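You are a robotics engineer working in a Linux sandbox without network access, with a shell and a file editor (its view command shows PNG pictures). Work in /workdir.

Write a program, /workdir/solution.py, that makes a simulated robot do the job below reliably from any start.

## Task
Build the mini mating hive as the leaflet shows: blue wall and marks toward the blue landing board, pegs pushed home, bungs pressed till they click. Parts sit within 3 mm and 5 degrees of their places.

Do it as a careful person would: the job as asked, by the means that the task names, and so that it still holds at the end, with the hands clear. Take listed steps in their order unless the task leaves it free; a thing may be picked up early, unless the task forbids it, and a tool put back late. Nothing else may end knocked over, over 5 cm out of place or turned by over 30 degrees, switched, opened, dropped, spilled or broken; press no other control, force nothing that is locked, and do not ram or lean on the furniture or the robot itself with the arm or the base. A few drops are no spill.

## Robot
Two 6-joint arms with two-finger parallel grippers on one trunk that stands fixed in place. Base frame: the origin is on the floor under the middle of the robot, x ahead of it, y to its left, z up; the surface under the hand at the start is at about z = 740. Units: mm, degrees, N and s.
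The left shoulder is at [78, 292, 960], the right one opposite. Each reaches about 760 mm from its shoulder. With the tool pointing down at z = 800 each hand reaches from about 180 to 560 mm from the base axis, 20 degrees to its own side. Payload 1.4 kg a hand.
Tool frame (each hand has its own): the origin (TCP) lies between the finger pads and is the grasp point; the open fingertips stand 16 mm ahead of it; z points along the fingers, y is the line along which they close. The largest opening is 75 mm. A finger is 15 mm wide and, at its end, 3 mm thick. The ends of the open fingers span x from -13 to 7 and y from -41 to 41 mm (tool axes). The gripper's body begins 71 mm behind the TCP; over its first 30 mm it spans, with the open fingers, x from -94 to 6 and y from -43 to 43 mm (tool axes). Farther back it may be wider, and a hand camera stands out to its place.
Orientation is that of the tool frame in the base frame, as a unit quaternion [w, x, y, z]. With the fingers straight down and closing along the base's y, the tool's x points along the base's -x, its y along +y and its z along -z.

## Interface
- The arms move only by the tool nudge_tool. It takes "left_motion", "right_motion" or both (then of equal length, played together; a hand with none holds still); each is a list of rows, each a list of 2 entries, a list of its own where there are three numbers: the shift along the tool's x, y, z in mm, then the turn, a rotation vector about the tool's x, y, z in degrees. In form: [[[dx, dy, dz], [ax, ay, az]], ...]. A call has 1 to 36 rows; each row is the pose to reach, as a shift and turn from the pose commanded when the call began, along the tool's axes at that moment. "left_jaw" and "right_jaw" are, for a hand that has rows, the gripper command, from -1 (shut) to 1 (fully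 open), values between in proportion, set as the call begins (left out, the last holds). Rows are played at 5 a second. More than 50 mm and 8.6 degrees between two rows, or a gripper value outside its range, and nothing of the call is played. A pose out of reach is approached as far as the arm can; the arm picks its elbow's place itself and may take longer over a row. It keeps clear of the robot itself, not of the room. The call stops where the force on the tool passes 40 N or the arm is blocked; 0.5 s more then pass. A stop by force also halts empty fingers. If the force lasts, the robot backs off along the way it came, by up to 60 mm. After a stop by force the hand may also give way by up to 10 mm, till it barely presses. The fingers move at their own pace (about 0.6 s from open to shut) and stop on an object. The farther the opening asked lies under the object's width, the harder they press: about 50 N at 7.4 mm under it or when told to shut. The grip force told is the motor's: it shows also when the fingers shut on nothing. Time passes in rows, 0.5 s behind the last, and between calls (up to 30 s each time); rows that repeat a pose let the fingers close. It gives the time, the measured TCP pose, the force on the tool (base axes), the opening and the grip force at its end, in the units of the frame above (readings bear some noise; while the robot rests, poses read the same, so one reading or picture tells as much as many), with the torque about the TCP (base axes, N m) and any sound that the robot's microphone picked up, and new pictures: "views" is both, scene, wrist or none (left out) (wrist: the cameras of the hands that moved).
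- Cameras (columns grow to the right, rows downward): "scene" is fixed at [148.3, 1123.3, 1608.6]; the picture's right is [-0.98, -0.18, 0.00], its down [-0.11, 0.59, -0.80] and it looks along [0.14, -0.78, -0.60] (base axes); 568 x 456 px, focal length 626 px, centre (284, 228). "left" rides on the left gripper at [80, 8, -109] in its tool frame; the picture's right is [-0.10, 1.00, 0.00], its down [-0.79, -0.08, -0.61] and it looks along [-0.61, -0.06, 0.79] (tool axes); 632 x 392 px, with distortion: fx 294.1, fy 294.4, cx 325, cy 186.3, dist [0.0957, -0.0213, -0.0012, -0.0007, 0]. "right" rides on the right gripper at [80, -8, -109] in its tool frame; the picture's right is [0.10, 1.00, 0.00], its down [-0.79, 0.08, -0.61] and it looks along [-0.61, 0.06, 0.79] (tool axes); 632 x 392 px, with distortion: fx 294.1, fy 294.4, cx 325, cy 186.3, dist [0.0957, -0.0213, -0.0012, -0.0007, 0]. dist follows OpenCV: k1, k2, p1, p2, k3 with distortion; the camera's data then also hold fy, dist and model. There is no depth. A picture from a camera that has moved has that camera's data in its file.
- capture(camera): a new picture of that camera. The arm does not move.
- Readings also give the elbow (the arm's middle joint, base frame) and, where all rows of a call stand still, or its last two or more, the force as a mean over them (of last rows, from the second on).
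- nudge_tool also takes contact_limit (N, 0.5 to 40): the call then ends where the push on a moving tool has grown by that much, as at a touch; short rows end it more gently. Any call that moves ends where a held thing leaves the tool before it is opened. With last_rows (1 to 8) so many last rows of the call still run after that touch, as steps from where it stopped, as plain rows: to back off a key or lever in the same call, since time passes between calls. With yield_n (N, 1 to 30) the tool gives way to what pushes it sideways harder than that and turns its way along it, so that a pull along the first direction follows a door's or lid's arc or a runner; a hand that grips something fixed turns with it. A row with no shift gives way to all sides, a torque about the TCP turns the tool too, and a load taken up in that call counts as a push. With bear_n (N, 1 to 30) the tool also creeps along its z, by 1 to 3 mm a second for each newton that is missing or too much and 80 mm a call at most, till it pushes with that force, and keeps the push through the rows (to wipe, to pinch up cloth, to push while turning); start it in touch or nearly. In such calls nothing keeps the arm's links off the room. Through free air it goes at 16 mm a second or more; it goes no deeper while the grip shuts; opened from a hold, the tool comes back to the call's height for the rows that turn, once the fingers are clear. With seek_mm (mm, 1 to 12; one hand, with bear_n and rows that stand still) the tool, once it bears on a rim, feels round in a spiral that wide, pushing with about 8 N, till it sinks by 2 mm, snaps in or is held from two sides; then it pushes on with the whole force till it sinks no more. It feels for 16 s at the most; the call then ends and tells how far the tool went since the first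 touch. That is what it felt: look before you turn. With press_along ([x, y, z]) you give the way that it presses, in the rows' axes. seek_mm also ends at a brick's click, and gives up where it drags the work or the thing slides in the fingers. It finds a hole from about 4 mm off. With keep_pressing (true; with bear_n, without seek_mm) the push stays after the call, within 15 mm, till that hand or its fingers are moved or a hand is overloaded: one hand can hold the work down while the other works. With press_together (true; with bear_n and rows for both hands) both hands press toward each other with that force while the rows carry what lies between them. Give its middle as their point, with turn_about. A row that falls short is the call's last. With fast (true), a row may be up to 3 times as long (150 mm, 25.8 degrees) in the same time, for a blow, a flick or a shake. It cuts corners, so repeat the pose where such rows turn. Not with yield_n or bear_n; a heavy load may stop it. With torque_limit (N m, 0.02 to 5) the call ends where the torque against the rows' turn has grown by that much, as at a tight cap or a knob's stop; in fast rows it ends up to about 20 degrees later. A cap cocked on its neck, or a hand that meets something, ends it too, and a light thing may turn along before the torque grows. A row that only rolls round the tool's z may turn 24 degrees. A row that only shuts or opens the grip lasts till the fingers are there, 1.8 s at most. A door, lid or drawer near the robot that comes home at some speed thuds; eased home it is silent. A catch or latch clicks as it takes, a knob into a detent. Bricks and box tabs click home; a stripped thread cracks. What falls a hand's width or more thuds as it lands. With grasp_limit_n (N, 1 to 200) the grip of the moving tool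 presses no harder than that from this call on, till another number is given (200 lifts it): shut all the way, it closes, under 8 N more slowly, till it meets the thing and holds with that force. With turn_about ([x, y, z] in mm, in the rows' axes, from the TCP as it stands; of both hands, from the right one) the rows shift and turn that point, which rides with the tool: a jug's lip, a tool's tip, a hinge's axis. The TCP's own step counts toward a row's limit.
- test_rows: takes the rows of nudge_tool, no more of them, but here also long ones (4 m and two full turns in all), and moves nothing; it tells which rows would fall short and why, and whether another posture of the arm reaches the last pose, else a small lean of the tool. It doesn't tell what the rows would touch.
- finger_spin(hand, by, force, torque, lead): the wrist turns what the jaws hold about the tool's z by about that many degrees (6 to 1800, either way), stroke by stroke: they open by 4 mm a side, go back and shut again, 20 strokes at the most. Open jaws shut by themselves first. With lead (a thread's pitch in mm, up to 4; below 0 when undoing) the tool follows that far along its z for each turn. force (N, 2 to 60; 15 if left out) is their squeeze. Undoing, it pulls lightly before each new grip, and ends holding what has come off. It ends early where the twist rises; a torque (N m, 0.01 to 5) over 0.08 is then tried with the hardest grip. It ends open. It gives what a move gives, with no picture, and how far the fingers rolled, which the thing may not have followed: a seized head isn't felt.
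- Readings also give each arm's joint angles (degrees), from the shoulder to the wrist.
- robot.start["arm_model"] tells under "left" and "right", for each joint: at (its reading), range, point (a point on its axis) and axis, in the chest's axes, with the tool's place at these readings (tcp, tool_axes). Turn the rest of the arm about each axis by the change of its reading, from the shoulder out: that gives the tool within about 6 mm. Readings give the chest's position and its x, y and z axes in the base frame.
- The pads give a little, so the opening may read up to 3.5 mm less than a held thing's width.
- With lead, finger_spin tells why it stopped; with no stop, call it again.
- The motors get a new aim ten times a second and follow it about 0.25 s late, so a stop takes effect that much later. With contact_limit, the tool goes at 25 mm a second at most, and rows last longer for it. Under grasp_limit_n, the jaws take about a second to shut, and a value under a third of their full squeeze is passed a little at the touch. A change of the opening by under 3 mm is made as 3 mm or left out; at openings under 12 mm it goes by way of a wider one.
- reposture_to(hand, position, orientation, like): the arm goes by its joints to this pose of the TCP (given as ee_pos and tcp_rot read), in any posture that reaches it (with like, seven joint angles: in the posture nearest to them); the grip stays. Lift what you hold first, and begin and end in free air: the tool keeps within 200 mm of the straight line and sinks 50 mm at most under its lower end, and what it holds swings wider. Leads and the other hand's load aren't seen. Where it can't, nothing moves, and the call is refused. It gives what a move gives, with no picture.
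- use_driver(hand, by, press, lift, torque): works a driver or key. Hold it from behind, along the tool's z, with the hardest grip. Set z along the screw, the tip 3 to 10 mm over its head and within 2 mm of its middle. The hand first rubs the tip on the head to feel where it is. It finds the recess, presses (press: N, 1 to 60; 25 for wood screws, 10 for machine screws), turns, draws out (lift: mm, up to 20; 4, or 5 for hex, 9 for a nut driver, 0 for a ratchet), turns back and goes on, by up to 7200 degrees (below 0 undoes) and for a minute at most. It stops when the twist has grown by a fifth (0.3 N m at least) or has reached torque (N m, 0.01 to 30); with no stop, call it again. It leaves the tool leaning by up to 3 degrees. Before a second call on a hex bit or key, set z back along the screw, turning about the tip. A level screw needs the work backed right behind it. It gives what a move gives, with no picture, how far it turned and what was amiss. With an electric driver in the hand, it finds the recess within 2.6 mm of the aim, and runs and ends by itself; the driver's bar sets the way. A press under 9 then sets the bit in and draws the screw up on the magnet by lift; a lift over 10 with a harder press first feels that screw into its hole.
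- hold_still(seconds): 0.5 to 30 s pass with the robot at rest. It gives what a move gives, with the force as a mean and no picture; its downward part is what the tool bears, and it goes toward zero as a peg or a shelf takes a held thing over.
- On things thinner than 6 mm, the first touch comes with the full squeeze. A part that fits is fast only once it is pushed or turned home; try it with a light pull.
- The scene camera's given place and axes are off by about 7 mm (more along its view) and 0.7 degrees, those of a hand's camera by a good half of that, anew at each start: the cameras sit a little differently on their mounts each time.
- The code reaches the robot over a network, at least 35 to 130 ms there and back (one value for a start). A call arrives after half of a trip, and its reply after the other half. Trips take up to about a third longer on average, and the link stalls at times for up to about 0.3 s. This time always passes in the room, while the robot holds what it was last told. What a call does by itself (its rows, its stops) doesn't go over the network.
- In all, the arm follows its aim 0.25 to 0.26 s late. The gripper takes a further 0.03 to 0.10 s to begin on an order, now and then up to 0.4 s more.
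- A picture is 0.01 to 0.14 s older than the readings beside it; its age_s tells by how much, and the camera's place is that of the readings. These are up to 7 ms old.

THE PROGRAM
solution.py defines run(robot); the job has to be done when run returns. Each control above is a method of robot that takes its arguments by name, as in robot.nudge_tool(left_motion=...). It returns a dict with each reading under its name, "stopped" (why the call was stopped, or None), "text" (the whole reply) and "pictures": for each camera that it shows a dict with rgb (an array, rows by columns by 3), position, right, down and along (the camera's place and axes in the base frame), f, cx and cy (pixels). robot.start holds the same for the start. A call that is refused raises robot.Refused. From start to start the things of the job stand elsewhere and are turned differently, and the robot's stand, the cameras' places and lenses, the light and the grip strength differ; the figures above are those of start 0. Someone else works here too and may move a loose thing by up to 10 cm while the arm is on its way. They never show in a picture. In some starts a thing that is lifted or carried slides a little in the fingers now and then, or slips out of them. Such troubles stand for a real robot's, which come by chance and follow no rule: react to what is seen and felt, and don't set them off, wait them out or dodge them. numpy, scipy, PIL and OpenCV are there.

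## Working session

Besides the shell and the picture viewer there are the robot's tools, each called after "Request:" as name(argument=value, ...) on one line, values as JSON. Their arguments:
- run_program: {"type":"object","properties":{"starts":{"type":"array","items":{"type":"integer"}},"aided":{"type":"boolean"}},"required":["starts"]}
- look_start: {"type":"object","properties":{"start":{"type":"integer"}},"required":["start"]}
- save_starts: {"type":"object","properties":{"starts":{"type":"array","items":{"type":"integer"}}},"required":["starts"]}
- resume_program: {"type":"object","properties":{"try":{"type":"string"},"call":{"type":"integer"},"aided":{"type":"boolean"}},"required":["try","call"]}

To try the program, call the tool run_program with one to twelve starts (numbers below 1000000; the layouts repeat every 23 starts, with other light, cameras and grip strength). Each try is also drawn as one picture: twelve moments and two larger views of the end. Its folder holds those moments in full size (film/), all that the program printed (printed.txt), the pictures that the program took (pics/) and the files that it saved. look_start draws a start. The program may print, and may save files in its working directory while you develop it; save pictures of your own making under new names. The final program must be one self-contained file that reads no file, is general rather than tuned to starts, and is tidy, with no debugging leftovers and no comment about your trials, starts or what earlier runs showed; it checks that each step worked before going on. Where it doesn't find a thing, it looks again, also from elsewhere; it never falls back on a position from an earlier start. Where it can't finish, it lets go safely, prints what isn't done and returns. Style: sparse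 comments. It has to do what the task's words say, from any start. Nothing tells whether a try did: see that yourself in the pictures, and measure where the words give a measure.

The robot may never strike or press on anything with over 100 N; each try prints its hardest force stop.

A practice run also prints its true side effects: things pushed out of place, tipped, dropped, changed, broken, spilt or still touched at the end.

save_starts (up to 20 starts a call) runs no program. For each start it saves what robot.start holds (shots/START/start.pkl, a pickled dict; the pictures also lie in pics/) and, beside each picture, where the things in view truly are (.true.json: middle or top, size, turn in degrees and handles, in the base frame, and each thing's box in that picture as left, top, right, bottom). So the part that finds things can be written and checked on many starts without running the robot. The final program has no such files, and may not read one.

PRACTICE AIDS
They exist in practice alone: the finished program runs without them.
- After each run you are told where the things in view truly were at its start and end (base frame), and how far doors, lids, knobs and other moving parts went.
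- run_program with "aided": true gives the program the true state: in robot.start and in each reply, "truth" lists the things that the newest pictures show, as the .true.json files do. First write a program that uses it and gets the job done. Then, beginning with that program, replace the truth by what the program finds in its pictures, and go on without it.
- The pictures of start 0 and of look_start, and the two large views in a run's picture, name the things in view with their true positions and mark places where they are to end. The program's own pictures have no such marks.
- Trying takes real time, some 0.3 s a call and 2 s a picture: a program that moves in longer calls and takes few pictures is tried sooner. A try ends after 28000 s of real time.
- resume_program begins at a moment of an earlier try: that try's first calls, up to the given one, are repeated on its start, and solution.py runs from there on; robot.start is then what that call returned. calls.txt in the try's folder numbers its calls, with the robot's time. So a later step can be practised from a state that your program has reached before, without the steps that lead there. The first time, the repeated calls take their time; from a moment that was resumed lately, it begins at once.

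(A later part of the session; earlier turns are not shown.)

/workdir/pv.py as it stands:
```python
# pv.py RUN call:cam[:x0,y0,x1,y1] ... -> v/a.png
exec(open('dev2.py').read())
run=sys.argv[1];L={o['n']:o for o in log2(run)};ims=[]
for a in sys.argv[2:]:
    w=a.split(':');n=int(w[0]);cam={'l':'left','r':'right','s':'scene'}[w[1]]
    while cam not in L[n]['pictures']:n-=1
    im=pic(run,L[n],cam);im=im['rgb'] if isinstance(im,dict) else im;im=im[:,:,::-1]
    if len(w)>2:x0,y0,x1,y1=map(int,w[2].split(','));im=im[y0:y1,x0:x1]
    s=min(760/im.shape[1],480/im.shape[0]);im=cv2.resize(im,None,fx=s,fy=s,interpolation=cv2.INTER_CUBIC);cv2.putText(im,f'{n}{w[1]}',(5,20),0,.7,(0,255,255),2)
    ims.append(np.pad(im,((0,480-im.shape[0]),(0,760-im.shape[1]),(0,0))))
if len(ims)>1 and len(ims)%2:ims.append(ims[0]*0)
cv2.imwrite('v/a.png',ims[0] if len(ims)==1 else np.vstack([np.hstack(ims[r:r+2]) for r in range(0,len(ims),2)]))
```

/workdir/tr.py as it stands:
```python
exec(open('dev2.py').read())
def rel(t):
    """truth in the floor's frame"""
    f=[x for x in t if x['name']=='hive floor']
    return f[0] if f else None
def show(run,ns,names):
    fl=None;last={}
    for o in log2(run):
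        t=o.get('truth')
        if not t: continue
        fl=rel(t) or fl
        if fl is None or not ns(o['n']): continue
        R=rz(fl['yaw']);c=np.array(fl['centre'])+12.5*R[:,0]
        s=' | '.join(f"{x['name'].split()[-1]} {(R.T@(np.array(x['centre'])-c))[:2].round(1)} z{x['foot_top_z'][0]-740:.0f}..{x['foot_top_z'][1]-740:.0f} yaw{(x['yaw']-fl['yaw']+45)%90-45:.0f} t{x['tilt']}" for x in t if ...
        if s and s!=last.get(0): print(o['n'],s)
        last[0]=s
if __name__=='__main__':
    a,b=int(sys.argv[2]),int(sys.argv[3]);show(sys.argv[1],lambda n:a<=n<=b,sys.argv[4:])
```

```bash
cd /workdir && cat src/g_space.py src/h_hand.py src/m_main.py src/t14.py
```

```text
# ---------------------------------------------------------------- room to move (boxes: their poses and half sizes)

MM_PER_DEGREE = np.array([8, 8, 7, 4, 3.5, 2.5])
ROBOT_PLATE = extent(-160, 165, -440, 440, 790, 869)
LINK_BLOCKS = {1: extent(-42, 42, -45, 45, 140, 300), 2: extent(-42, 245, -42, 42, -38, 95), 3: extent(-75, 75, -42, 42, -110, 40)}
HAND_BLOCKS = np.array([extent(-97, 9, -47, 47, -104, -64), extent(-82, -6, -38, 38, -170, -104),
                        extent(-6, 62, -24, 24, -160, -104), extent(58, 104, -28, 28, -142, -90)])


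def finger_blocks():
    z, back, _, outer = np.array(FINGER[::-1]).T
    cuts = [16, 11, 4, -8, -18, -28, -38, -70]
    return np.array([extent(np.interp(low, z, back), 6.5, 0, np.interp(low, z, outer), low, high) for high, low in zip(cuts, cuts[1:])])


FINGER_BLOCKS = finger_blocks()


def placed(T, blocks):
    boxes = np.repeat(T[..., None, :, :], blocks.shape[-2], -3)
    boxes[..., :3, 3] += (T[..., None, :3, :3] @ blocks[..., :3, None])[..., 0]
    return boxes, np.broadcast_to(blocks[..., 3:], boxes.shape[:-2] + (3,))


def joined(boxes):
    return np.concatenate([T for T, _ in boxes], -3), np.concatenate([half for _, half in boxes], -2)


def hand_boxes(T, opening):
    finger = FINGER_BLOCKS + np.asarray(opening)[..., None, None] * [0, .5, 0, 0, 0, 0]
    return joined([placed(T, finger), placed(T, finger * [1, -1, 1, 1, 1, 1]), placed(T, HAND_BLOCKS)])


def arm_boxes(arm, q, opening, load=None):
    """Boxes of an arm at these motor angles, with the part that it holds."""
    frames = [arm.base() @ frame for frame in links(arm.side, arm.true_angles(q, 0))]
    boxes = [hand_boxes(frames[6], opening)] + [placed(frames[k], block[None]) for k, block in LINK_BLOCKS.items()]
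    return joined(boxes + ([placed(frames[6] @ load.local, load.shape.blocks)] if load else []))


def separation(A, a, B, b):
    """The widest gap between pairs of boxes along any separating axis; negative where they overlap."""
    M = inv(A) @ B
    R, Q, t, i, j = M[:, :3, :3], abs(M[:, :3, :3]), M[:, :3, 3:], [1, 2, 0], [2, 0, 1]
    a, b = a[:, :, None], b[:, None, :]
    faces_a = abs(t) - a - (Q * b).sum(2, keepdims=True)
    faces_b = abs((t * R).sum(1, keepdims=True)) - b - (Q * a).sum(1, keepdims=True)
    edges = abs(t[:, j] * R[:, i] - t[:, i] * R[:, j]) - a[:, i] * Q[:, j] - a[:, j] * Q[:, i] - b[:, :, i] * Q[:, :, j] - b[:, :, j] * Q[:, :, i]
    edges = np.where(Q < .999, edges / np.sqrt(np.maximum(1 - Q * Q, 1e-3)), -1e3)
    return np.maximum(np.maximum(faces_a, faces_b), edges).max((1, 2), initial=-1e3)


def clearance(movers, obstacles, reach=30.):
    """For each row of moving boxes the least gap to the obstacles, up to the reach."""
    (A, a), (B, b), result = movers, obstacles, np.full(len(movers[0]), float(reach))
    span = (abs(B[:, :3, :3]) @ b[..., None])[..., 0] + reach
    for first in range(0, len(A), 200):
        T, half = A[first:first + 200].reshape(-1, 4, 4), a[first:first + 200].reshape(-1, 3)
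        size = (abs(T[:, :3, :3]) @ half[..., None])[..., 0]
        low, high = T[:, :3, 3] - size, T[:, :3, 3] + size
        near = np.flatnonzero(((B[:, :3, 3] + span > np.fmin.reduce(low)) & (B[:, :3, 3] - span < np.fmax.reduce(high))).all(1))
        touching = True
        for k in range(3):
            touching = touching & (B[near, k, 3] + span[near, k] > low[:, k, None]) & (B[near, k, 3] - span[near, k] < high[:, k, None])
        i, j = np.nonzero(touching)
        np.minimum.at(result, first + i // A.shape[1], separation(T[i], half[i], B[near[j]], b[near[j]]))
    return result


def arm_room(arm, q, opening, obstacles, reach=30., load=None):
    """The clearance of postures. The robot keeps its hands off its own plate by what its motors read, not by where they truly are."""
    own = clearance(hand_boxes(forward(arm.side, q), opening), placed(np.eye(4), ROBOT_PLATE[None]), reach + 4) - 4
    return np.minimum(clearance(arm_boxes(arm, q, opening, load), obstacles, reach), own)


def strain(q):
    """How awkward a posture is; infinite where the arm cannot hold it."""
    spare = np.minimum(q - np.maximum(Q_MIN, [-120, -45, 33, -90, 20, -120]), np.minimum(Q_MAX, [120, 120, 170, 90, 160, 120]) - q)
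    cost = (np.maximum(1 - spare / [20, 20, 20, 8, 25, 15], 0) ** 2).sum(-1) + (abs(q[..., 4] - 90) / 70) ** 2
    return np.where((spare > .5).all(-1), cost, np.inf)


def find_path(side, start, goal, room):
    """Postures from start to goal between which straight moves keep clear; room gives the clearance of postures."""
    ends = np.array([start, goal])
    cramped = room(ends)

    def free(q):
        ramps = .7 * cramped - 1 + margin / 120 * cdist(q * MM_PER_DEGREE, ends * MM_PER_DEGREE)
        return room(q) >= np.minimum(ramps.min(1), margin)

    def passable(a, b):
        q = np.linspace(a, b, int(norm((a - b) * MM_PER_DEGREE) / 14) + 3)[1:-1]
        return free(q[len(q) // 6::len(q) // 3 + 1]).all() and free(q).all()

    for count, margin in ((150, 22), (400, 20), (600, 13)):
        if passable(start, goal):
            return ends
        along, size = np.clip(rng.uniform(-.5, 1.5, (count, 1)), 0, 1), rng.uniform(0, count / 250, (count, 1))
        Ts = forward(side, start + along * (goal - start))
        Ts[:, :3, 3] += rng.normal(size=(count, 3)) * 60 * size + rng.uniform(10, 180, (count, 1)) * UP
        nodes = inverse(side, Ts) + rng.normal(size=(count, 6)) * [4, 4, 6, 14, 12, 18] * size
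        nodes[:, 3] = np.minimum(nodes[:, 3], 84)
        nodes = nodes[strain(nodes) < 3]
        nodes = np.vstack([ends, nodes[free(nodes)]])
        lengths, proven = cdist(nodes * MM_PER_DEGREE, nodes * MM_PER_DEGREE) ** 1.15 + 150, set()
        for _ in range(count):
            previous, path = dijkstra(lengths, indices=0, return_predecessors=True)[1], [1]
            if previous[1] < 0:
                break
            while path[0]:
                path.insert(0, previous[path[0]])
            for a, b in zip(path, path[1:]):
                if (a, b) not in proven and not passable(nodes[a], nodes[b]):
                    lengths[a, b] = lengths[b, a] = 0
                    break
                proven.add((a, b))
            else:
                return nodes[path]
    return None


# ---------------------------------------------------------------- grasps

PAD = np.array([(x, 0, z) for z in np.arange(15, -14, -2.) for x in np.arange(5.5, -26, -2) if x > -5.8 - .75 * (16 - z)])
HAND_CORNERS = np.array([(6.5, 0, 16), (-9, 0, 16), (-97, 47, -64), (9, 47, -64), (104, 28, -90)]).T
FINGER_PLAY, HOVER = 9.5, 55.


def backed(distance):
    return pose([0, 0, -distance])


def skewing(skew):
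    """A hard to reach part is pinched with the hand leaning out or twisted; it swings square as the fingers close."""
    return pose([0, 0, 10], rot([skew[0], 0, skew[1]])) @ pose([0, 0, -10])


def skewed_width(width, skew):
    return width / np.cos(norm(skew) * RAD) + 16 * np.tan(norm(skew) * RAD)


def fits_round(shape, poses, widths):
    """Whether the open hand can come to these poses without touching the part."""
    rooms = [clearance(hand_boxes(poses @ backed(d), widths + FINGER_PLAY), placed(np.eye(4), shape.blocks), 3) for d in (0, 15, 35)]
    return np.min(rooms, 0) > 1.2


@functools.lru_cache(None)
def grasps_of(shape):
    """Tool poses in the part's frame, with the width they pinch, a cost for how badly they hold and the block between the pads."""
    found = []
    for (axis, block, rounded), angle, flip in itertools.product(shape.grips, range(0, 360, 15), (1, -1)):
        centre, half, y = block[:3], block[3:], np.eye(3)[axis] * flip
        z = rot(np.eye(3)[axis] * angle) @ np.eye(3)[axis - 1]
        x = np.cross(y, z)
        across = abs(x) @ half
        for offset in np.linspace(-across, across, 2 * int(np.clip(across / 3.5, 2, 7)) + 1)[1:-1]:
            line = centre + offset * x + np.arange(-150, 150.)[:, None] * z
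            inside = line[(abs(line - centre) <= half + .01).all(1)]
            for depth in [d for d in (4 if len(inside) < 8 or half[axis] > 8 else 5.5, 8, 12, 17, 25) if d < len(inside) + 6 and len(inside)]:
                T = pose(inside[0] + (depth - 16) * z, np.c_[x, y, z])
                touch = apply(T, PAD)
                touch = touch[(abs(touch - centre) <= half + .01).all(1)]
                sideways = (touch - centre)[:, 1 - axis]
                if len(touch) >= 7 and (not rounded or min(sideways.max(), -sideways.min()) > 2.4):
                    lever = norm(touch.mean(0) - shape.weight_centre)
                    cost = 14 / len(touch) + 2 / norm(touch.std(0)) + (lever / 70) ** 2 + .15 * (angle % 90 > 0) + .8 * (depth == 5.5)
                    found.append((T, 2 * half[axis], cost, block))
    poses, widths, costs, blocks = map(np.array, zip(*found))
    keep = fits_round(shape, poses, widths) & (costs < 5)
    return poses[keep], widths[keep], costs[keep], blocks[keep]


@functools.lru_cache(None)
def skew_costs(shape, skew):
    """What a skew adds to the cost of each grasp; infinite where a pad would miss its face, or the part would roll over rather than square."""
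    poses, widths, costs, blocks = grasps_of(shape)
    if not any(skew):
        return 0 * costs
    tools = poses @ skewing(skew)
    pads = PAD @ tools[:, :3, :3].transpose(0, 2, 1) + (tools[:, :3, 3] - blocks[:, :3])[:, None]
    half, faces = widths[:, None] / 2, blocks[:, 3:].sum(1, keepdims=True) - blocks[:, 3:]
    usable = (abs(poses[:, :3, :3] @ [skew[0], 0, skew[1]]) < np.arctan(.7 * abs(faces / half - 1)) / RAD + 5.5).all(1)
    usable &= fits_round(shape, tools, skewed_width(widths, skew))
    for side in (.5, -.5):
        travel = (side * widths[:, None] - (pads * poses[:, None, :3, 1]).sum(2)) / np.cos(norm(skew) * RAD)
        usable &= (abs(pads + travel[..., None] * tools[:, None, :3, 1]) <= blocks[:, None, 3:] + .1).all(2).sum(1) >= 6
    return np.where(usable, 2 + norm(skew) * (5 + costs) / 30 + abs(skew[0] / 15) ** 3 + bool(skew[1]) * shape.radius / 40, np.inf)


def purchase(shape, tool):
    """How many points of a pad bear on a part, with the tool at this pose in the part's frame."""
    points = apply(tool, PAD)
    return max(((abs(points - block[:3]) <= block[3:] + 4 * np.eye(3)[axis]).all(1).sum() for axis, block, _ in shape.grips if abs(tool[axis, 1]) > .7), default=99)


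def way_between(T, end):
    """The motions that take a part from a pose part of the way, and all the way, to another."""
    return np.array([blend(T, end, .4), end]) @ inv(T)


def lifting(height):
    return way_between(np.eye(4), pose(height * UP))


def reach_costs(hand, tools, widths, out):
    """The strain of holding a part with the tool at these poses, of backing off, and of taking the part along a way out."""
    x, y, z, height = (tools[..., 2, k, None] for k in range(4))
    lowest = (height + x * HAND_CORNERS[0] + z * HAND_CORNERS[2] - abs(y) * np.maximum(HAND_CORNERS[1], (widths[:, None] + FINGER_PLAY) / 2 + 3)).min(-1)
    costs, chosen = np.full(lowest.shape, np.inf), (lowest > TABLE_Z + .8) & (z[..., 0] < .5)
    costs[chosen] = strain(hand.angles_for(tools[chosen]))
    chosen = np.isfinite(costs)
    costs[chosen] += (strain(hand.angles_for(tools[chosen] @ backed(HOVER))) + strain(hand.angles_for(out[1] @ tools[chosen]))) / 3
    return costs


def crowding(hand, tools, widths, out, obstacles, leeway=0):
    """A cost for how little room the hand has at these poses and on its ways to them."""
    room = np.full(len(tools), 8.)
    for moved, back, extra in ((np.eye(4), 0, 0), (np.eye(4), 18, 1), (np.eye(4), HOVER, 6), (out[0], 0, 1), (out[1], 0, 3)):
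        alive = np.flatnonzero(room > .8)
        q = hand.angles_for(moved @ tools[alive] @ backed(back))
        room[alive] = np.minimum(room[alive], arm_room(hand, q, widths[alive] + FINGER_PLAY, obstacles, 8 + extra) - extra + leeway)
    return np.where(room > .8, 3 / np.maximum(room, .8) - .375, np.inf)


def hold_costs(hand, Ts, poses, widths, out, obstacles, extra=0, leeway=0):
    """For each grasp the least cost over these alternative poses of the part, and which pose has it."""
    tools = Ts[:, None] @ poses
    costs = reach_costs(hand, tools, widths, out) + extra
    i, j = np.nonzero(np.isfinite(costs))
    costs[i, j] += crowding(hand, tools[i, j], widths[j], out, obstacles, leeway)
    return costs.min(0), costs.argmin(0)

# ---------------------------------------------------------------- moving a hand

STANDOFF, SHOULDER = 4.5, np.eye(6)[1]


def eased(count):
    return (1 - np.cos(np.pi * np.arange(1, count + 1) / count)) / 2


class Trouble(Exception):
    """A step did not go as planned."""


class NoWay(Trouble):
    """An arm cannot get to a pose."""


class Mislaid(Trouble):
    def __init__(self, part):
        super().__init__(f"the {part.name} is not where it was thought to be")
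        self.part = part


class Hand(ArmModel):
    """A joint slides when its command leads it by its friction, and rests when the command is on it. The friction is learnt on the way."""
    STIFFNESS = np.array([80, 80, 80, 10, 10, 10]) * RAD * 1000
    EXTRA_LAG = np.array([.1, 0, 0, .45, .4, .45])
    SCATTER = np.array([.8, .8, .8, .08, .08, .08])

    def __init__(self, world, name, robot):
        super().__init__(world, name)
        self.robot, self.load, self.width, self.adrift, self.clicked = robot, None, 0., False, False
        self.learnt, self.doubt = np.r_[np.ones(6), np.zeros(7)], np.diag(np.r_[[.13] * 6, [.06] * 6, 0] ** 2)
        world.arms.append(self)
        self.read(robot.start)

    def read(self, reply):
        super().read(reply)
        self.reply, self.posture = reply, (self.q, self.play, self.opening)

    def take_in(self, reply):
        self.clicked |= "snap" in reply["text"] or "click" in reply["text"]
        for hand in self.world.arms:
            hand.read(reply)
            if reply["stopped"] or f"{hand.name} hand out of reach" in reply["text"]:
                hand.command, hand.adrift = hand.q, True

    @property
    def empty(self):
        return self.opening < 1.1

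    def carry(self, part, width=0.):
        self.load, self.width = part, width or self.width
        self.doubt[12] = self.doubt[:, 12] = 0
        self.learnt[12] = part.shape.weight if part else 0
        self.doubt[12, 12] = (self.learnt[12] / 2) ** 2

    def boxes(self, q, opening=None):
        return arm_boxes(self, q, self.opening if opening is None else opening, self.load)

    def motion(self, q, points):
        """How points of the tool frame move for one degree of each joint."""
        twists, points = joint_twists(self.side, q), apply(forward(self.side, q), np.reshape(points, (-1, 3)))
        return twists[:3] + np.cross(twists[3:].T, points[:, None]).transpose(0, 2, 1) * RAD

    def give(self, q, point, force):
        """The lead of the commands that makes a point of the tool push with this force."""
        return force @ self.motion(q, point)[0] / RAD / self.STIFFNESS

    def lead(self, q, ways):
        """The lead that slides the joints these ways, and how it depends on what is learnt."""
        lever = self.motion(q, [-44, 0, -136])[0, 2] / RAD / 1000
        friction = [.59, .04, .45, .78, .73, .88] + abs(lever) * [0, 3.8, 1.9, 4.1, 20, 0]
        weight = self.give(q, apply(self.load.local, self.load.shape.weight_centre), UP) if self.load else np.zeros(6)
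        terms = np.c_[np.diag(ways * friction), np.eye(6), weight]
        return terms @ self.learnt + lever * [0, .6, .77, .65, 11, 0], terms

    def scatter(self, q):
        """Covariance of where the sliding joints end up."""
        J = np.linalg.inv(adjoint(inv(forward(self.side, q))) @ joint_twists(self.side, q)) * self.SCATTER
        return J @ J.T + .07 ** 2 * np.eye(6)

    def nudge(self, rows, opening=None, **options):
        if opening is not None:
            options[self.name + "_jaw"] = float(np.clip(opening / 37.5 - 1, -1, 1))
        options[self.name + "_motion"] = [[row[:3].tolist(), row[3:].tolist()] for row in rows]
        self.take_in(self.robot.nudge_tool(**options))

    def send(self, commands, opening=None):
        commands = np.clip(commands, Q_MIN - .4, Q_MAX + .4)
        if not np.isfinite(commands).all():
            raise Trouble("a pose is out of reach")
        for first in range(0, len(commands), 36):
            self.regain_track()
            batch, before = commands[first:first + 36], self.command
            self.command = batch[-1]
            try:
                self.nudge([untwist(inv(forward(self.side, before)) @ T) for T in forward(self.side, batch)], None if first else opening, fast=True)
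            except self.robot.Refused as reason:
                self.command, self.adrift = before, True
                raise Trouble(f"the {self.name} arm refused a move: {reason}")
            if self.reply["stopped"]:
                raise Trouble(f"the {self.name} arm {self.reply['stopped']}")
            if self.load and self.empty:
                raise Mislaid(self.load)

    def regain_track(self):
        """Rows count from the command, which a stop changes. This sets it to the present pose."""
        if self.adrift:
            position, orientation, angles = (list(self.reply[f"{self.name}_{key}"]) for key in ("ee_pos", "tcp_rot", "joint angles"))
            with contextlib.suppress(self.robot.Refused):
                reply = self.robot.reposture_to(hand=self.name, position=position, orientation=orientation, like=angles)
                self.command, self.adrift = self.q, False
                self.take_in(reply)

    def drive(self, path, opening=None, free=False, extra=0):
        """Goes through these postures, one a row. Joints that would hardly move are left at rest."""
        path = np.vstack([self.link, path])
        if not np.isfinite(path).all():
            raise Trouble("a pose is out of reach")
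        path = np.where(np.ptp(path, axis=0) > .06, path, path[0])
        steps = np.diff(np.vstack([path[0], path, path[-1]]), axis=0)
        ways = np.sign(np.where(steps[:-1] != 0, steps[:-1], steps[1:]))
        commands = path + [self.lead(q, way)[0] for q, way in zip(path, ways)] + extra
        commands[1:-1] += self.EXTRA_LAG * (steps[1:-2] + steps[2:-1]) / 2
        self.send(np.vstack([commands, commands[-1]]), opening)
        slid = (ways[-1] != 0) & (ways[-1] * (path[-1] - path[max(len(path) - 4, 0)]) > .15)
        if free and slid.any():
            H, miss = self.lead(path[-1], ways[-1])[1][slid], (path[-1] - self.link)[slid]
            self.doubt += np.diag(np.r_[[.008] * 12, 0] ** 2)
            precision = np.linalg.inv(H @ self.doubt @ H.T + self.scatter(path[-1])[np.ix_(slid, slid)])
            surprise = miss @ precision @ miss
            gain = self.doubt @ H.T @ precision / max(1, surprise / 10) * (surprise < 40)
            self.learnt, self.doubt = self.learnt + gain @ miss, self.doubt - gain @ H @ self.doubt
            self.adrift |= bool(surprise > 60)
            if surprise > 40: say("   surprise", round(surprise), miss.round(1), slid * 1)  #dev

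    def follow(self, path, opening=None):
        rows = []
        for a, b in zip(path, path[1:]):
            shift, turn = gap(forward(self.side, a), forward(self.side, b))
            rows += [a + (b - a) * share for share in eased(int(max(shift / 40, turn / 9, abs(b - a).max() / 8)) + 3)]
        self.drive(rows, opening)

    def line(self, start, T):
        """Postures that take the tool straight from a posture to a pose."""
        begin = self.tool_at(start)
        shift, turn = gap(begin, T)
        shares = eased(int(np.sqrt(max(shift, 3 * turn))) + 1)
        path = self.angles_for(np.array([blend(begin, T, share) for share in shares]))
        return path + np.outer(1 - shares, start - self.angles_for(begin))

    def glide(self, T, opening=None, free=True):
        self.drive(self.line(self.link, T), opening, free)

    def aim(self, points, goals, axes, slack, usual, beyond):
        """Trims the arm until the shoulder alone would lower points of the tool to their goals. Gives its step to there and beyond."""
        for tries in range(9):
            A, b = axes @ self.motion(self.link, points), (goals - apply(self.T, points)) @ axes.T
            rate, height = A[:, 2].mean(0), -b[:, 2].mean()
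            rise = SHOULDER / rate[1]
            A, b = (A - (A @ rise)[..., None] * rate) / slack[:, None], (b + height * A @ rise) / slack
            say("      aim", abs(b).max(0).round(1), round(height, 1), (usual - self.link + height * rise).round(1))  #dev
            if abs(b).max() < 1 + max(tries - 4, 0) / 4 or tries == 8:
                return -(height + beyond) * rise
            change = self.best_trim(A.reshape(-1, 6) / np.sqrt(len(b)), b.ravel() / np.sqrt(len(b)), usual - self.link)
            if not STANDOFF - 1.5 < height + rate @ change < STANDOFF + 2.5:
                change += rise * (STANDOFF - height - rate @ change)
            self.drive([self.link + .7 * change, self.link + change], free=True)

    def best_trim(self, A, b, stray):
        """The change of a few joints that best solves A @ change = b, as each joint that moves adds its scatter."""
        options, scatter = [], self.scatter(self.link)
        for chosen in map(np.array, itertools.product((False, True), repeat=6)):
            if chosen.any() and not chosen[1]:
                B = A * chosen
                change = np.linalg.solve(B.T @ B + np.eye(6) / 2, B.T @ b + stray * chosen / 2)
                cost = norm(b - B @ change) ** 2 + (np.trace(B @ scatter @ B.T) + norm(stray - change) ** 2) / 2
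                options.append((cost + 9 * (abs(change[chosen]).min() < .07), change))
        return min(options, key=lambda option: option[0])[1]

    def swing(self, q, point, shift):
        """The turn of shoulder and wrist that shifts a point of the tool."""
        return np.linalg.solve(self.motion(q, point)[0][:, [1, 3, 4]], shift) @ np.eye(6)[[1, 3, 4]]

    def rises(self, q, point, way):
        """1 if swinging the wrist along this way lifts a point of the tool, -1 if it lowers it."""
        return 1 if self.swing(q, point, way)[1] > 0 else -1

    def bear(self, point, force, shift=np.zeros(3)):
        """Pushes with a point of the tool while shoulder and wrist shift it a little."""
        q, step = self.link, self.swing(self.link, point, shift)
        ways = np.sign(step + SHOULDER * .03)
        command = q + step + self.lead(q, ways)[0] + self.give(q, point, force)
        self.send(self.command + np.outer([.25, .45, .6, .75, .9, 1, 1], command - self.command))

    def click_home(self, point):
        """Presses down with a point of the tool, harder and harder, till something clicks or the wrist can do no more."""
        for force in np.unique(np.minimum(range(4, 29, 4), 11 / abs(self.give(self.link, point, UP)).max())):
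            if not self.clicked:
                self.bear(point, -force * UP)
                say("   pressed", force, self.T[2, 3].round(1), self.reply[self.name + "_wrist_force"], self.clicked)  #dev

    def set_jaw(self, opening, **options):
        self.nudge([np.zeros(6)], opening, **options)

    def relax(self):
        self.send([self.link + self.lead(self.link, np.zeros(6))[0]])


def run(robot):
    builder = Builder(robot)
    try:
        builder.survey()
        builder.clear_site()
        while builder.unfilled:
            builder.fill(builder.unfilled[0])
    except (Trouble, robot.Refused) as reason:
        print(f"Stopped: {reason}. Not fitted: {', '.join(seat.name for seat in builder.unfilled)}.")
    else:
        print("The hive is built.")
    finally:
        builder.stand_clear()

SKIP, CAP = (), 2300
class Cap(Exception): pass
def dev_build(B, failed):
    if len(B.unfilled) == len(SEATS):
        try: B.clear_site()
        except Trouble as e: say("FAIL clear", e); B.stand_clear()
        checkpoint(B)
    while B.unfilled:
        seat = B.unfilled[0]
        if seat.name in SKIP:
            B.unfilled.pop(0); continue
        try:
            B.fill(seat); say("DONE", seat.name); checkpoint(B)
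        except Trouble as e:
            say("FAIL", seat.name, e); failed.append(seat.name)
            if "wall" in seat.name or len(failed) > 2: return
            B.stand_clear()
            if any(h.load for h in B.hands): return
            B.unfilled.pop(0)
    B.stand_clear()
def run(robot):
    B = Builder(Logged(robot)); failed = []
    recover, count = B.recover, collections.Counter()
    def limited(trouble):
        count[len(B.unfilled)] += 1
        if count[len(B.unfilled)] > 7:
            say(" TROUBLE", repr(trouble)); count[len(B.unfilled)] = 0; raise GiveUp
        recover(trouble)
    class GiveUp(Exception): pass
    persist = B.persist
    def persist2(*a):
        try: persist(*a)
        except GiveUp: raise Trouble("gave up")
    B.recover, B.persist = limited, persist2
    try:
        if robot.start["t"] > 5: resume(B)
        else: B.survey(); checkpoint(B)
        dev_build(B, failed)
    except Exception as e:
        say(traceback.format_exc()); print(repr(e))
    print("seated", len(B.seated), "failed", failed, "cpu", round(time.process_time()))
```

```bash
cd /workdir && cat > rk.py <<'E'
import sys,re,glob
rows=[]
for f in sorted(glob.glob('runs/02[56]_*/dev.txt')):
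    L=[l.split() for l in open(f)]
    for i,w in enumerate(L):
        if len(w)>8 and w[2]=='pick' and w[3] in('frame','long','blue','green','partition'):
            key='frar' if w[3]=='frame' else 'walr'
            k=w.index('lean');lean=w[k+1];width=w[k+3]
            before=after=None;gr=False;out=[]
            for v in L[i+1:i+60]:
                if len(v)<3:continue
                if v[2]=='width':gr=True
                if v[2] in('move','pick','TROUBLE'):break
                if v[2]=='see':
                    s=[x.split(':')[1] for x in v[4:] if x.startswith(key)]
                    if s:
                        if gr: out.append(s[0])
                        else: before=s[0]
            rows.append((f.split('/')[1],w[0],w[3],lean,width,before,out))
import numpy as np
sq=[int(r[6][0].split('/')[0]) for r in rows if r[3]=='0,0' and r[6]]
print(len(sq),np.percentile(sq,[0,1,2,5,10,50]), sum(1 for r in rows if r[3]=='0,0' and not r[6]))
for r in rows:
    if r[3]!='0,0' or (r[6] and int(r[6][0].split('/')[0])<55): print(*r)
E
python3 rk.py; cat src/c_parts.py | sed -n 1,143p
```

```text
174 [38.   40.73 42.   46.65 50.3  69.  ] 8
025_start11 93 long 14,0 5.0 70/1107 ['50/802']
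025_start11 130 long -14,0 5.0 68/1108 ['58/844']
025_start11 180 green 0,0 5.0 48/805 ['52/578']
025_start11 228 partition 0,0 5.0 54/610 ['42/320']
025_start11 399 frame 8,0 18.0 70/615 ['63/395']
025_start13 255 green 0,0 5.0 60/710 ['54/450']
025_start13 281 partition 0,0 5.0 50/647 ['49/330']
025_start14 211 green 0,0 5.0 56/792 ['54/593']
025_start14 234 partition 0,0 5.0 55/696 ['48/472', '49/474']
025_start15 89 long -20,0 5.0 67/1201 ['52/910', '51/917']
025_start15 132 long -26,0 5.0 62/1108 []
025_start16 129 long 14,0 5.0 69/1169 ['47/825']
025_start16 184 long -14,0 5.0 68/1069 ['10/819', '9/806']
025_start16 285 partition 0,0 5.0 50/709 ['42/350']
025_start16 646 frame 0,0 18.0 69/385 ['54/101']
025_start17 305 long -14,0 5.0 70/1159 ['64/953']
025_start17 590 frame 8,0 18.0 73/645 ['25/520', '25/518']
025_start19 229 green 0,0 5.0 51/640 ['50/542']
025_start19 267 partition 0,0 5.0 56/678 ['53/494', '54/494']
025_start20 218 green 0,0 5.0 54/787 ['54/590']
025_start20 242 partition 0,0 5.0 54/730 ['52/467']
025_start22 263 partition 0,0 5.0 55/660 ['46/370']
025_start4 91 long 14,0 5.0 76/910 ['4/762', '3/769']
025_start4 140 long -8,0 5.0 17/981 []
025_start4 150 long -8,0 5.0 32/1144 ['18/853', '19/835']
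025_start4 254 partition 0,0 5.0 53/586 ['41/343']
025_start5 190 green 0,0 5.0 53/719 ['53/563']
025_start5 225 partition 0,0 5.0 51/682 ['44/349']
025_start7 86 long 14,0 5.0 69/769 ['45/651']
025_start7 119 long -20,0 5.0 74/1166 ['12/860']
025_start7 229 partition 0,0 5.0 54/705 ['48/658', '47/453']
026_start24 203 partition 0,0 5.0 52/763 ['51/365']
026_start26 300 partition 0,0 5.0 56/598 ['49/315']
026_start29 173 long -8,0 5.0 67/1162 ['63/851']
026_start29 254 partition 0,0 5.0 54/738 ['48/349', '48/349']
026_start30 93 long 14,0 5.0 69/827 ['70/703']
026_start30 117 long -20,0 5.0 73/1159 ['10/812']
026_start30 214 partition 0,0 5.0 49/602 ['48/203']
026_start30 415 frame 0,0 18.0 70/377 ['54/156']
026_start31 125 long -8,0 5.0 69/1106 ['67/847', '67/844']
026_start31 174 long -20,0 5.0 63/1195 ['8/900']
026_start31 277 partition 0,0 5.0 52/566 ['42/323']
026_start34 92 long 14,0 5.0 69/1073 ['52/853']
026_start34 123 long -14,0 5.0 71/1094 ['62/880']
026_start34 216 partition 0,0 5.0 55/617 ['40/319']
026_start34 394 frame 8,0 18.0 69/632 ['67/333']
026_start35 104 long -8,0 5.0 71/1052 ['70/832', '69/838']
026_start35 145 long -14,0 5.0 65/1086 ['57/834']
026_start35 202 green 0,0 5.0 52/711 ['54/555']
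026_start35 252 partition 0,0 5.0 54/700 ['47/352']
026_start35 425 frame 8,0 18.0 76/584 ['68/340']
026_start35 450 frame 8,0 18.0 62/507 ['19/107']
026_start38 90 long -20,0 5.0 72/1119 []
026_start38 115 long -20,0 5.0 75/1070 ['51/926']
026_start38 159 long -26,0 5.0 65/1079 ['12/907']
026_start38 223 green -8,0 5.0 68/774 ['14/481']
026_start38 247 partition 8,0 5.0 52/598 ['26/262']
026_start38 433 frame 8,0 18.0 68/587 ['15/213']
026_start38 469 frame 8,0 12.0 57/688 ['14/375', '13/382']
026_start39 120 long 14,0 5.0 69/1199 ['50/835']
026_start39 146 long -14,0 5.0 64/1113 ['61/842']
026_start39 237 partition 0,0 5.0 46/586 ['38/338', '38/337']
026_start40 292 partition 0,0 5.0 52/582 ['46/126']
026_start40 496 frame 8,0 18.0 70/677 ['66/501']
026_start42 260 partition 0,0 5.0 55/661 ['54/487']
026_start45 232 partition 0,0 5.0 53/704 ['48/325']
PLY, BURNT, RACK, PINE = (228, 200, 170), (45, 30, 22), (185, 130, 85), (235, 220, 175)
BLUE, GREEN, ORANGE, YELLOW, WHITE = (60, 120, 200), (50, 125, 60), (190, 100, 25), (230, 200, 55), (215, 213, 210)
RED, BRICK, STEEL, GLASS, BLACK, WAX = (205, 50, 48), (195, 90, 60), (100, 100, 102), (112, 110, 102), (38, 38, 40), (180, 140, 35)
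PRINT, GREY = (205, 200, 195), (90, 90, 91)
NOTCHES = (-75, -41, -7, 27)
COLLARS = ((-58, 0), (74, 30))
WALL_PITCH, FRAME_PITCH = 33.2, 38


def floor_shape():
    slots = [rect(x0, x1, y - 2.8, y + 2.8) for x0, x1 in ((-78.4, -41.6), (8.6, 31.4)) for y in (60, -60)]
    outline, shape = rect(-125, 125, -85, 85), Shape()
    shape.prism("z", 10, 15, outline, PLY, BURNT, slots + [rect(-74.8, 26.8, -35.8, 35.8), rect(58.25, 98.75, -41.75, 41.75)])
    shape.prism("z", 0, 10, outline, PLY, BURNT, slots + [rect(-66, 18, -27, 27)])
    for x0, x1, top in ((-125, -74.8, 15), (-74.8, -66, 10), (18, 26.8, 10), (26.8, 58, 15), (58, 99, 10), (99, 125, 15)):
        shape.block(x0, x1, -42, 42, 0, top)
    for s in (1, -1):
        shape.block(-125, 125, s * 35.8, s * 85, 0, 15).block(-66, 18, s * 27, s * 35.8, 0, 10)
    return shape.box(-150, -125, -45, 45, 0, 15, BLUE, BURNT).done()


def cut(x, half, z0, z1, flare, depth):
    """Outline of a slot from its mouth at z0 to z1, from low x to high x."""
    neck = z0 + np.sign(z1 - z0) * depth
    return [(x - half - flare, z0), (x - half, neck), (x - half, z1), (x + half, z1), (x + half, neck), (x + half + flare, z0)]


def long_wall_shape():
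    notches = [p for x in NOTCHES for p in cut(x, 6.45, 114, 106.5, 1.8, 3.5)]
    slots = [cut(x, 2.8, 114, 63.6, 2.4, 4) for x in (-102.5, 54.5, 102.5)]
    tabs = [p for x, w in ((20, 11), (-60, 18)) for p in ((x + w, 14), (x + w, 4), (x + w - 3, 0), (x - w + 3, 0), (x - w, 4), (x - w, 14))]
    outline = [(-118, 14), (-118, 114), *slots[0], *notches, *slots[1], *slots[2], (118, 114), (118, 14), *tabs]
    shape = Shape().prism("y", -2.5, 2.5, outline, PLY, BURNT).block(-118, 118, -2.5, 2.5, 14, 106.5)
    for x0, x1 in ((-118, -81.5), (33.5, 118)):
        shape.block(x0, x1, -2.5, 2.5, 106.5, 114)
    for x in NOTCHES[:3]:
        shape.block(x + 6.5, x + 27.5, -2.5, 2.5, 106.5, 114).grip("x")
    shape.block(-78, -42, -2.5, 2.5, 0, 14).grip("x").block(9, 31, -2.5, 2.5, 0, 14).grip("x")
    return shape.grip("y", -118, 118, -2.5, 2.5, 14, 110).done()


def cross_wall_outline(middle):
    return [(-75.5, 100), (-75.5, 0), *cut(-60, 2.8, 0, 50, 1.5, 5), *middle, *cut(60, 2.8, 0, 50, 1.5, 5), (75.5, 0), (75.5, 100)]


def end_wall_shape(colour):
    outline = cross_wall_outline([(-11.8, 0), (-11.8, 16.2), (11.8, 16.2), (11.8, 0)]) + mirrored([(14, 100), (14, 119), (11, 123)])
    shape = Shape().prism("y", -2.5, 2.5, outline, colour, BURNT, [rect(-5.7, 5.7, 107.4, 114.6)])
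    for s in (1, -1):
        guide = [(s * x, y) for x, y in ((23.3, -2.5), (29, -2.5), (29, -9.5), (16, -9.5), (16, -7.8), (23.3, -7.8))]
        shape.prism("z", 0, 50, guide, PLY)
    shape.block(-75.5, 75.5, -2.5, 2.5, 0, 100).grip("y").block(-14, 14, -2.5, 2.5, 100, 123).grip("xy")
    return shape.block(-29, 29, -9.5, -2.5, 0, 50).done()


def partition_shape():
    gaps = [rect(s * 4, s * 44, z - 2.5, z + 2.5) for s in (1, -1) for z in (63.4, 73.6, 83.8)]
    return Shape().prism("y", -2.5, 2.5, cross_wall_outline([]), ORANGE, BURNT, gaps).block(-75.5, 75.5, -2.5, 2.5, 0, 100).grip("y").done(HALF_TURN)


def screen_shape():
    gaps = [rect(x - 1.35, x + 1.35, s * 8, s * 26) for x in (-39, 39) for s in (1, -1)]
    shape = Shape().prism("z", 0, 3.4, rect(-50, 50, -35, 35), STEEL, holes=gaps).block(-50, 50, -35, 35, 0, 3.4).grip("z")
    return shape.box(-25, 25, -3.8, 3.8, 3.4, 20, STEEL).grip("xy").done(HALF_TURN)


def cup_shape():
    shape = Shape().prism("z", 0, 97, rect(-40.2, 40.2, -18.8, 18.8), WHITE, holes=[rect(-38.3, 38.3, -16.6, 16.6)], top=rect(-40.7, 40.7, -19.1, 19.1))
    for s in (1, -1):
        shape.block(s * 38.4, s * 41, -19.5, 19.5, 0, 97).grip("x").block(-41, 41, s * 16.9, s * 19.5, 0, 97).grip("y")
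    return shape.block(-41, 41, -19.5, 19.5, 0, 3.4).grip("y", -41, 41, -19.5, 19.5, 0, 97).done(HALF_TURN)


def ladder_shape():
    return Shape().box(-36.1, 36.1, -15.1, 15.1, 0, 3.4, BLACK).grip("yz").box(-33.9, 33.9, -2, 2, 3.4, 99, BLACK).grip("y").done(HALF_TURN)


def frame_shape():
    shape = Shape().box(-56.5, 56.5, -9, 9, 64, 76, PINE).grip("yz").box(-45, 45, -8, 8, 0, 5.7, PINE).box(-45, 45, -1, 1, 5.7, 64, WAX)
    for s in (1, -1):
        shape.box(s * 56.5, s * 65.5, -6, 6, 69, 76, PINE).box(s * 45, s * 51, -8, 8, 0, 64, PINE).grip("xy")
    return shape.done(HALF_TURN)


def slide_shape(colour):
    vents = [rect(-11, 11, z - 2, z + 2) for z in (6.1, 12.6)] if colour == YELLOW else []
    shape = Shape().prism("y", -1.5, 1.5, mirrored([(17.7, 0), (20, 3), (20, 96)]), colour, holes=vents).block(-20, 20, -1.5, 1.5, 0, 96).grip("xy")
    for x, z, face in itertools.product(range(-12, 13, 6), (30, 36, 42), (1, -1) if colour == WHITE else ()):
        shape.mark("y", 1.5 * face, face, rect(x - 1.2, x + 1.2, z - 1.2, z + 1.2), BURNT)
    return shape.box(-6.9, 6.9, -18.4, -1.5, 72.5, 95.7, colour).grip("x").done()


def top_plate(length, width, thickness, face, edge, holes):
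    slots = [rect(x - 3.2, x + 3.2, -14.7, 14.7) for x in (-102.5, 102.5)]
    shape = Shape().prism("z", 0, thickness, rect(-length, length, -width, width), face, edge, slots + holes)
    return shape.block(-length, length, -width, width, 0, thickness).grip("z").mark("z", thickness, 1, ring(-92, -45, 15, 6), BLUE)


def cover_shape():
    shape = top_plate(113, 67.5, 3, GLASS, GLASS, [])
    for x, y in COLLARS:
        shape.prism("z", 3, 23, ring(x, y, 14.1), WHITE, GLASS, [ring(x, y, 10.4)]).block(x - 14, x + 14, y - 14, y + 14, 3, 23).round_grip("xy")
    return shape.done()


def lid_shape():
    return top_plate(125, 75, 5, PLY, BURNT, [ring(x, y, 15.6) for x, y in COLLARS]).box(-21.6, 27.6, -7.5, 7.5, 5, 26.6, BRICK).grip("xy").done()


def peg_shape():
    shape = Shape().prism("z", 0, 4.9, [(0, -5), (16, -5), (24.4, -3), (24.4, 3), (16, 5), (0, 5)], BRICK).block(0, 24.4, -5, 5, 0, 5).grip("yz")
    return shape.box(-15.6, 0, -10, 10, 0, 19.7, BRICK).grip("xyz").done()


def bung_shape():
    shape = Shape().prism("z", 0, 14.5, ring(0, 0, 16.5), RED).prism("z", -12, 0, ring(0, 0, 8.7), RED, top=ring(0, 0, 10.2))
    shape.block(-16.5, 16.5, -16.5, 16.5, 0, 14.5).round_grip("x").block(-9.4, 9.4, -9.4, 9.4, -12, 0).round_grip("x")
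    return shape.grip("z", -6, 6, -6, 6, -12, 14.5).done(range(0, 360, 18))


def small_rack_shape():
    shape = Shape().box(-24, 140, -44, 44, 0, 10, RACK).block(40, 76, -44, 44, 10, 25)
    for y, s in itertools.product((26, -20), (1, -1)):
        shape.box(-17, 17, y + s * 3.8, y + s * 9, 10, 50, RACK)
    return shape.prism("z", 10, 25, rect(40, 76, -44, 44), RACK, holes=[rect(47.5, 68.5, y - 10.5, y + 10.5) for y in (23, -23)]).done()


def rack_shape(length, rim, pitch, count, post):
    shape, (x0, x1, y0, y1, top) = Shape().box(-length, length, -rim, (count - 1) * pitch + rim, 0, 10, RACK), post
    for k, sx, sy in itertools.product(range(count), (1, -1), (1, -1)):
        shape.box(sx * x0, sx * x1, k * pitch + sy * y0, k * pitch + sy * y1, 10, top, RACK)
    return shape.done()


def leaflet_shape():
    return Shape().prism("y", 0, 3, rect(-210, 210, 0, 297), PRINT).block(-210, 210, 0, 60, 0, 297).done()


def room_shape(table):
    """What surrounds a table with this outline, and the robot's own plate and shoulders."""
    shape = Shape().prism("z", TABLE_Z - 3, TABLE_Z - 2, rect(-900, 2500, -2500, 2500), GREY, holes=[table])
    shape.box(-160, 163, -440, 440, 790, 857, GREY).block(-160, 165, -440, 440, 857, 869).block(10, 110, 250, 350, 857, 1000).block(10, 110, -350, -250, 857, 1000)
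    return shape.block(0, 1200, -1200, 1200, TABLE_Z - 200, TABLE_Z).done()
```

```bash
cd /workdir && python3 tr.py 026_start38 870 950 lid cover wall 2>&1 | cut -c1-400 | tail -30; rm -f v/a.png; python3 pv.py 026_start38 898:r 916:l 918:r 920:r
```

```text
870 wall [-0.5 60. ] z1..115 yaw0 t0 | wall [ -0.5 -60. ] z1..115 yaw0 t0 | wall [-106.5    1. ] z15..138 yaw0 t0 | wall [105.5  -0. ] z15..138 yaw0 t0 | slide [-116.5    0. ] z15..111 yaw0 t0 | slide [115.5  -1. ] z15..111 yaw0 t0 | cover [-2.5 -1. ] z138..163 yaw-1 t0
871 wall [-0.5 60. ] z1..115 yaw0 t0 | wall [ -0.5 -60. ] z1..115 yaw0 t0 | wall [-106.5    1. ] z15..138 yaw0 t0 | wall [105.5  -0. ] z15..138 yaw0 t0 | slide [-116.5    0. ] z15..111 yaw0 t0 | slide [115.5  -1. ] z15..111 yaw0 t0 | cover [-1.5 -1. ] z138..163 yaw-1 t1
872 wall [ 0.5 60. ] z1..115 yaw0 t0 | wall [ -0.5 -60. ] z1..115 yaw0 t0 | wall [-105.5    1. ] z15..138 yaw0 t1 | wall [105.5  -1. ] z15..138 yaw0 t0 | slide [-116.5    0. ] z15..111 yaw0 t0 | slide [115.5  -1. ] z15..111 yaw0 t0 | cover [ 0.5 -2. ] z137..165 yaw-1 t1
873 wall [ 0.5 60. ] z1..115 yaw0 t0 | wall [ -0.5 -60. ] z1..115 yaw0 t0 | wall [-106.5    1. ] z15..138 yaw0 t1 | wall [105.5  -0. ] z15..138 yaw0 t0 | slide [-116.5    0. ] z15..111 yaw0 t0 | slide [115.5  -1. ] z15..111 yaw0 t0 | cover [1.5 2. ] z134..162 yaw0 t1
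874 wall [ 0.5 60. ] z1..115 yaw0 t0 | wall [ -0.5 -60. ] z1..115 yaw0 t0 | wall [-106.5    1. ] z15..138 yaw0 t1 | wall [105.5  -0. ] z15..138 yaw0 t0 | slide [-116.5    1. ] z15..111 yaw0 t0 | slide [115.5  -1. ] z15..111 yaw0 t0 | cover [1.5 2. ] z134..162 yaw0 t1
875 wall [ 0.5 60. ] z1..115 yaw0 t0 | wall [ -0.5 -60. ] z1..115 yaw0 t0 | wall [-106.5    1. ] z15..138 yaw0 t1 | wall [105.5  -1. ] z15..138 yaw0 t0 | slide [-116.5    1. ] z15..111 yaw0 t0 | slide [115.5  -1. ] z15..111 yaw0 t0 | cover [1.5 2. ] z134..162 yaw0 t1
876 wall [ 0.5 60. ] z1..115 yaw0 t0 | wall [ -0.5 -60. ] z1..115 yaw0 t0 | wall [-106.5    1. ] z15..138 yaw0 t1 | wall [105.5  -1. ] z15..138 yaw0 t0 | slide [-116.5    1. ] z15..111 yaw0 t0 | slide [115.5  -1. ] z15..111 yaw0 t0 | cover [ 0.5 -0. ] z130..154 yaw0 t0
877 wall [ 0.5 60. ] z1..115 yaw0 t0 | wall [ -0.5 -60. ] z1..115 yaw0 t0 | wall [-106.5    1. ] z15..138 yaw0 t1 | wall [105.5  -1. ] z15..138 yaw0 t0 | slide [-116.5    1. ] z15..111 yaw0 t0 | slide [115.5  -1. ] z15..111 yaw0 t0 | cover [-0.5  0. ] z115..138 yaw-1 t0
900 wall [ 0.5 60. ] z1..115 yaw0 t0 | wall [ -0.5 -60. ] z1..115 yaw0 t0 | wall [-105.5    1. ] z15..138 yaw0 t1 | wall [105.5  -1. ] z15..138 yaw0 t0 | slide [-116.5    1. ] z15..111 yaw0 t0 | slide [115.5  -1. ] z15..111 yaw0 t0 | cover [-0.5  0. ] z115..138 yaw-1 t0
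901 wall [ 0.5 60. ] z1..115 yaw0 t0 | wall [ -0.5 -60. ] z1..115 yaw0 t0 | wall [-105.5    1. ] z15..138 yaw0 t1 | wall [105.5  -1. ] z15..138 yaw0 t0 | slide [-116.5    1. ] z15..111 yaw0 t0 | slide [115.5  -1. ] z15..111 yaw0 t0 | cover [ 0.5 -0. ] z115..138 yaw-1 t0
905 wall [ 0.5 60. ] z1..115 yaw0 t0 | wall [ -0.5 -60. ] z1..115 yaw0 t0 | wall [-105.5    1. ] z15..138 yaw0 t1 | wall [105.5  -1. ] z15..138 yaw0 t0 | slide [-116.5    1. ] z15..111 yaw0 t0 | slide [115.5  -1. ] z15..111 yaw0 t0 | cover [-0.5  0. ] z115..138 yaw-1 t0
909 wall [ 0.5 60. ] z1..115 yaw0 t0 | wall [ -0.5 -60. ] z1..115 yaw0 t0 | wall [-106.5    1. ] z15..138 yaw0 t1 | wall [105.5  -0. ] z15..138 yaw0 t0 | slide [-116.5    1. ] z15..111 yaw0 t0 | slide [115.5  -1. ] z15..111 yaw0 t1 | cover [-0.5  0. ] z115..138 yaw-1 t0
911 wall [ 0.5 60. ] z1..115 yaw0 t0 | wall [ -0.5 -60. ] z1..115 yaw0 t0 | wall [-105.5    1. ] z15..138 yaw0 t1 | wall [105.5  -0. ] z15..138 yaw0 t0 | slide [-116.5    1. ] z15..111 yaw0 t0 | slide [115.5  -1. ] z15..111 yaw0 t1 | cover [ 0.5 -0. ] z115..138 yaw-1 t0
913 wall [ 0.5 60. ] z1..115 yaw0 t0 | wall [ -0.5 -60. ] z1..115 yaw0 t0 | wall [-105.5    1. ] z15..138 yaw0 t1 | wall [106.5  -0. ] z15..138 yaw0 t0 | slide [-116.5    1. ] z15..111 yaw0 t0 | slide [116.5  -1. ] z15..111 yaw0 t1 | cover [ 0.5 -0. ] z115..138 yaw-1 t0
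936 wall [ 0.5 60. ] z1..115 yaw0 t0 | wall [ -0.5 -60. ] z1..115 yaw0 t0 | wall [-105.5    1. ] z15..138 yaw0 t1 | wall [106.5  -0. ] z15..138 yaw0 t0 | slide [-116.5    1. ] z15..111 yaw0 t0 | slide [116.5  -1. ] z15..111 yaw0 t1 | cover [0.5 1. ] z115..138 yaw-1 t0
938 wall [ 0.5 60. ] z1..115 yaw0 t0 | wall [ -0.5 -60. ] z1..115 yaw0 t0 | wall [-105.5    1. ] z15..138 yaw0 t1 | wall [106.5  -0. ] z15..138 yaw0 t0 | slide [-116.5    1. ] z15..111 yaw0 t0 | slide [116.5  -1. ] z15..111 yaw0 t1 | cover [ 0.5 -0. ] z115..138 yaw0 t0
939 wall [ 0.5 60. ] z1..115 yaw0 t0 | wall [ -0.5 -60. ] z1..115 yaw0 t0 | wall [-106.5    1. ] z15..138 yaw0 t1 | wall [105.5  -0. ] z15..138 yaw0 t1 | slide [-116.5    1. ] z15..111 yaw0 t0 | slide [115.5  -1. ] z15..111 yaw0 t0 | cover [ 0.5 -0. ] z115..138 yaw0 t0
940 wall [ 0.5 60. ] z1..115 yaw0 t0 | wall [ -0.5 -60. ] z1..115 yaw0 t0 | wall [-105.5    1. ] z15..138 yaw0 t1 | wall [106.5  -0. ] z15..138 yaw0 t0 | slide [-116.5    1. ] z15..111 yaw0 t0 | slide [116.5  -1. ] z15..111 yaw0 t1 | cover [ 1.5 -0. ] z115..138 yaw0 t0
942 wall [ 0.5 60. ] z1..115 yaw0 t0 | wall [ -0.5 -60. ] z1..115 yaw0 t0 | wall [-105.5    1. ] z15..138 yaw0 t1 | wall [106.5  -0. ] z15..138 yaw0 t0 | slide [-115.5    1. ] z15..111 yaw0 t0 | slide [116.5  -1. ] z15..111 yaw0 t1 | cover [ 1.5 -0. ] z115..138 yaw0 t0
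```

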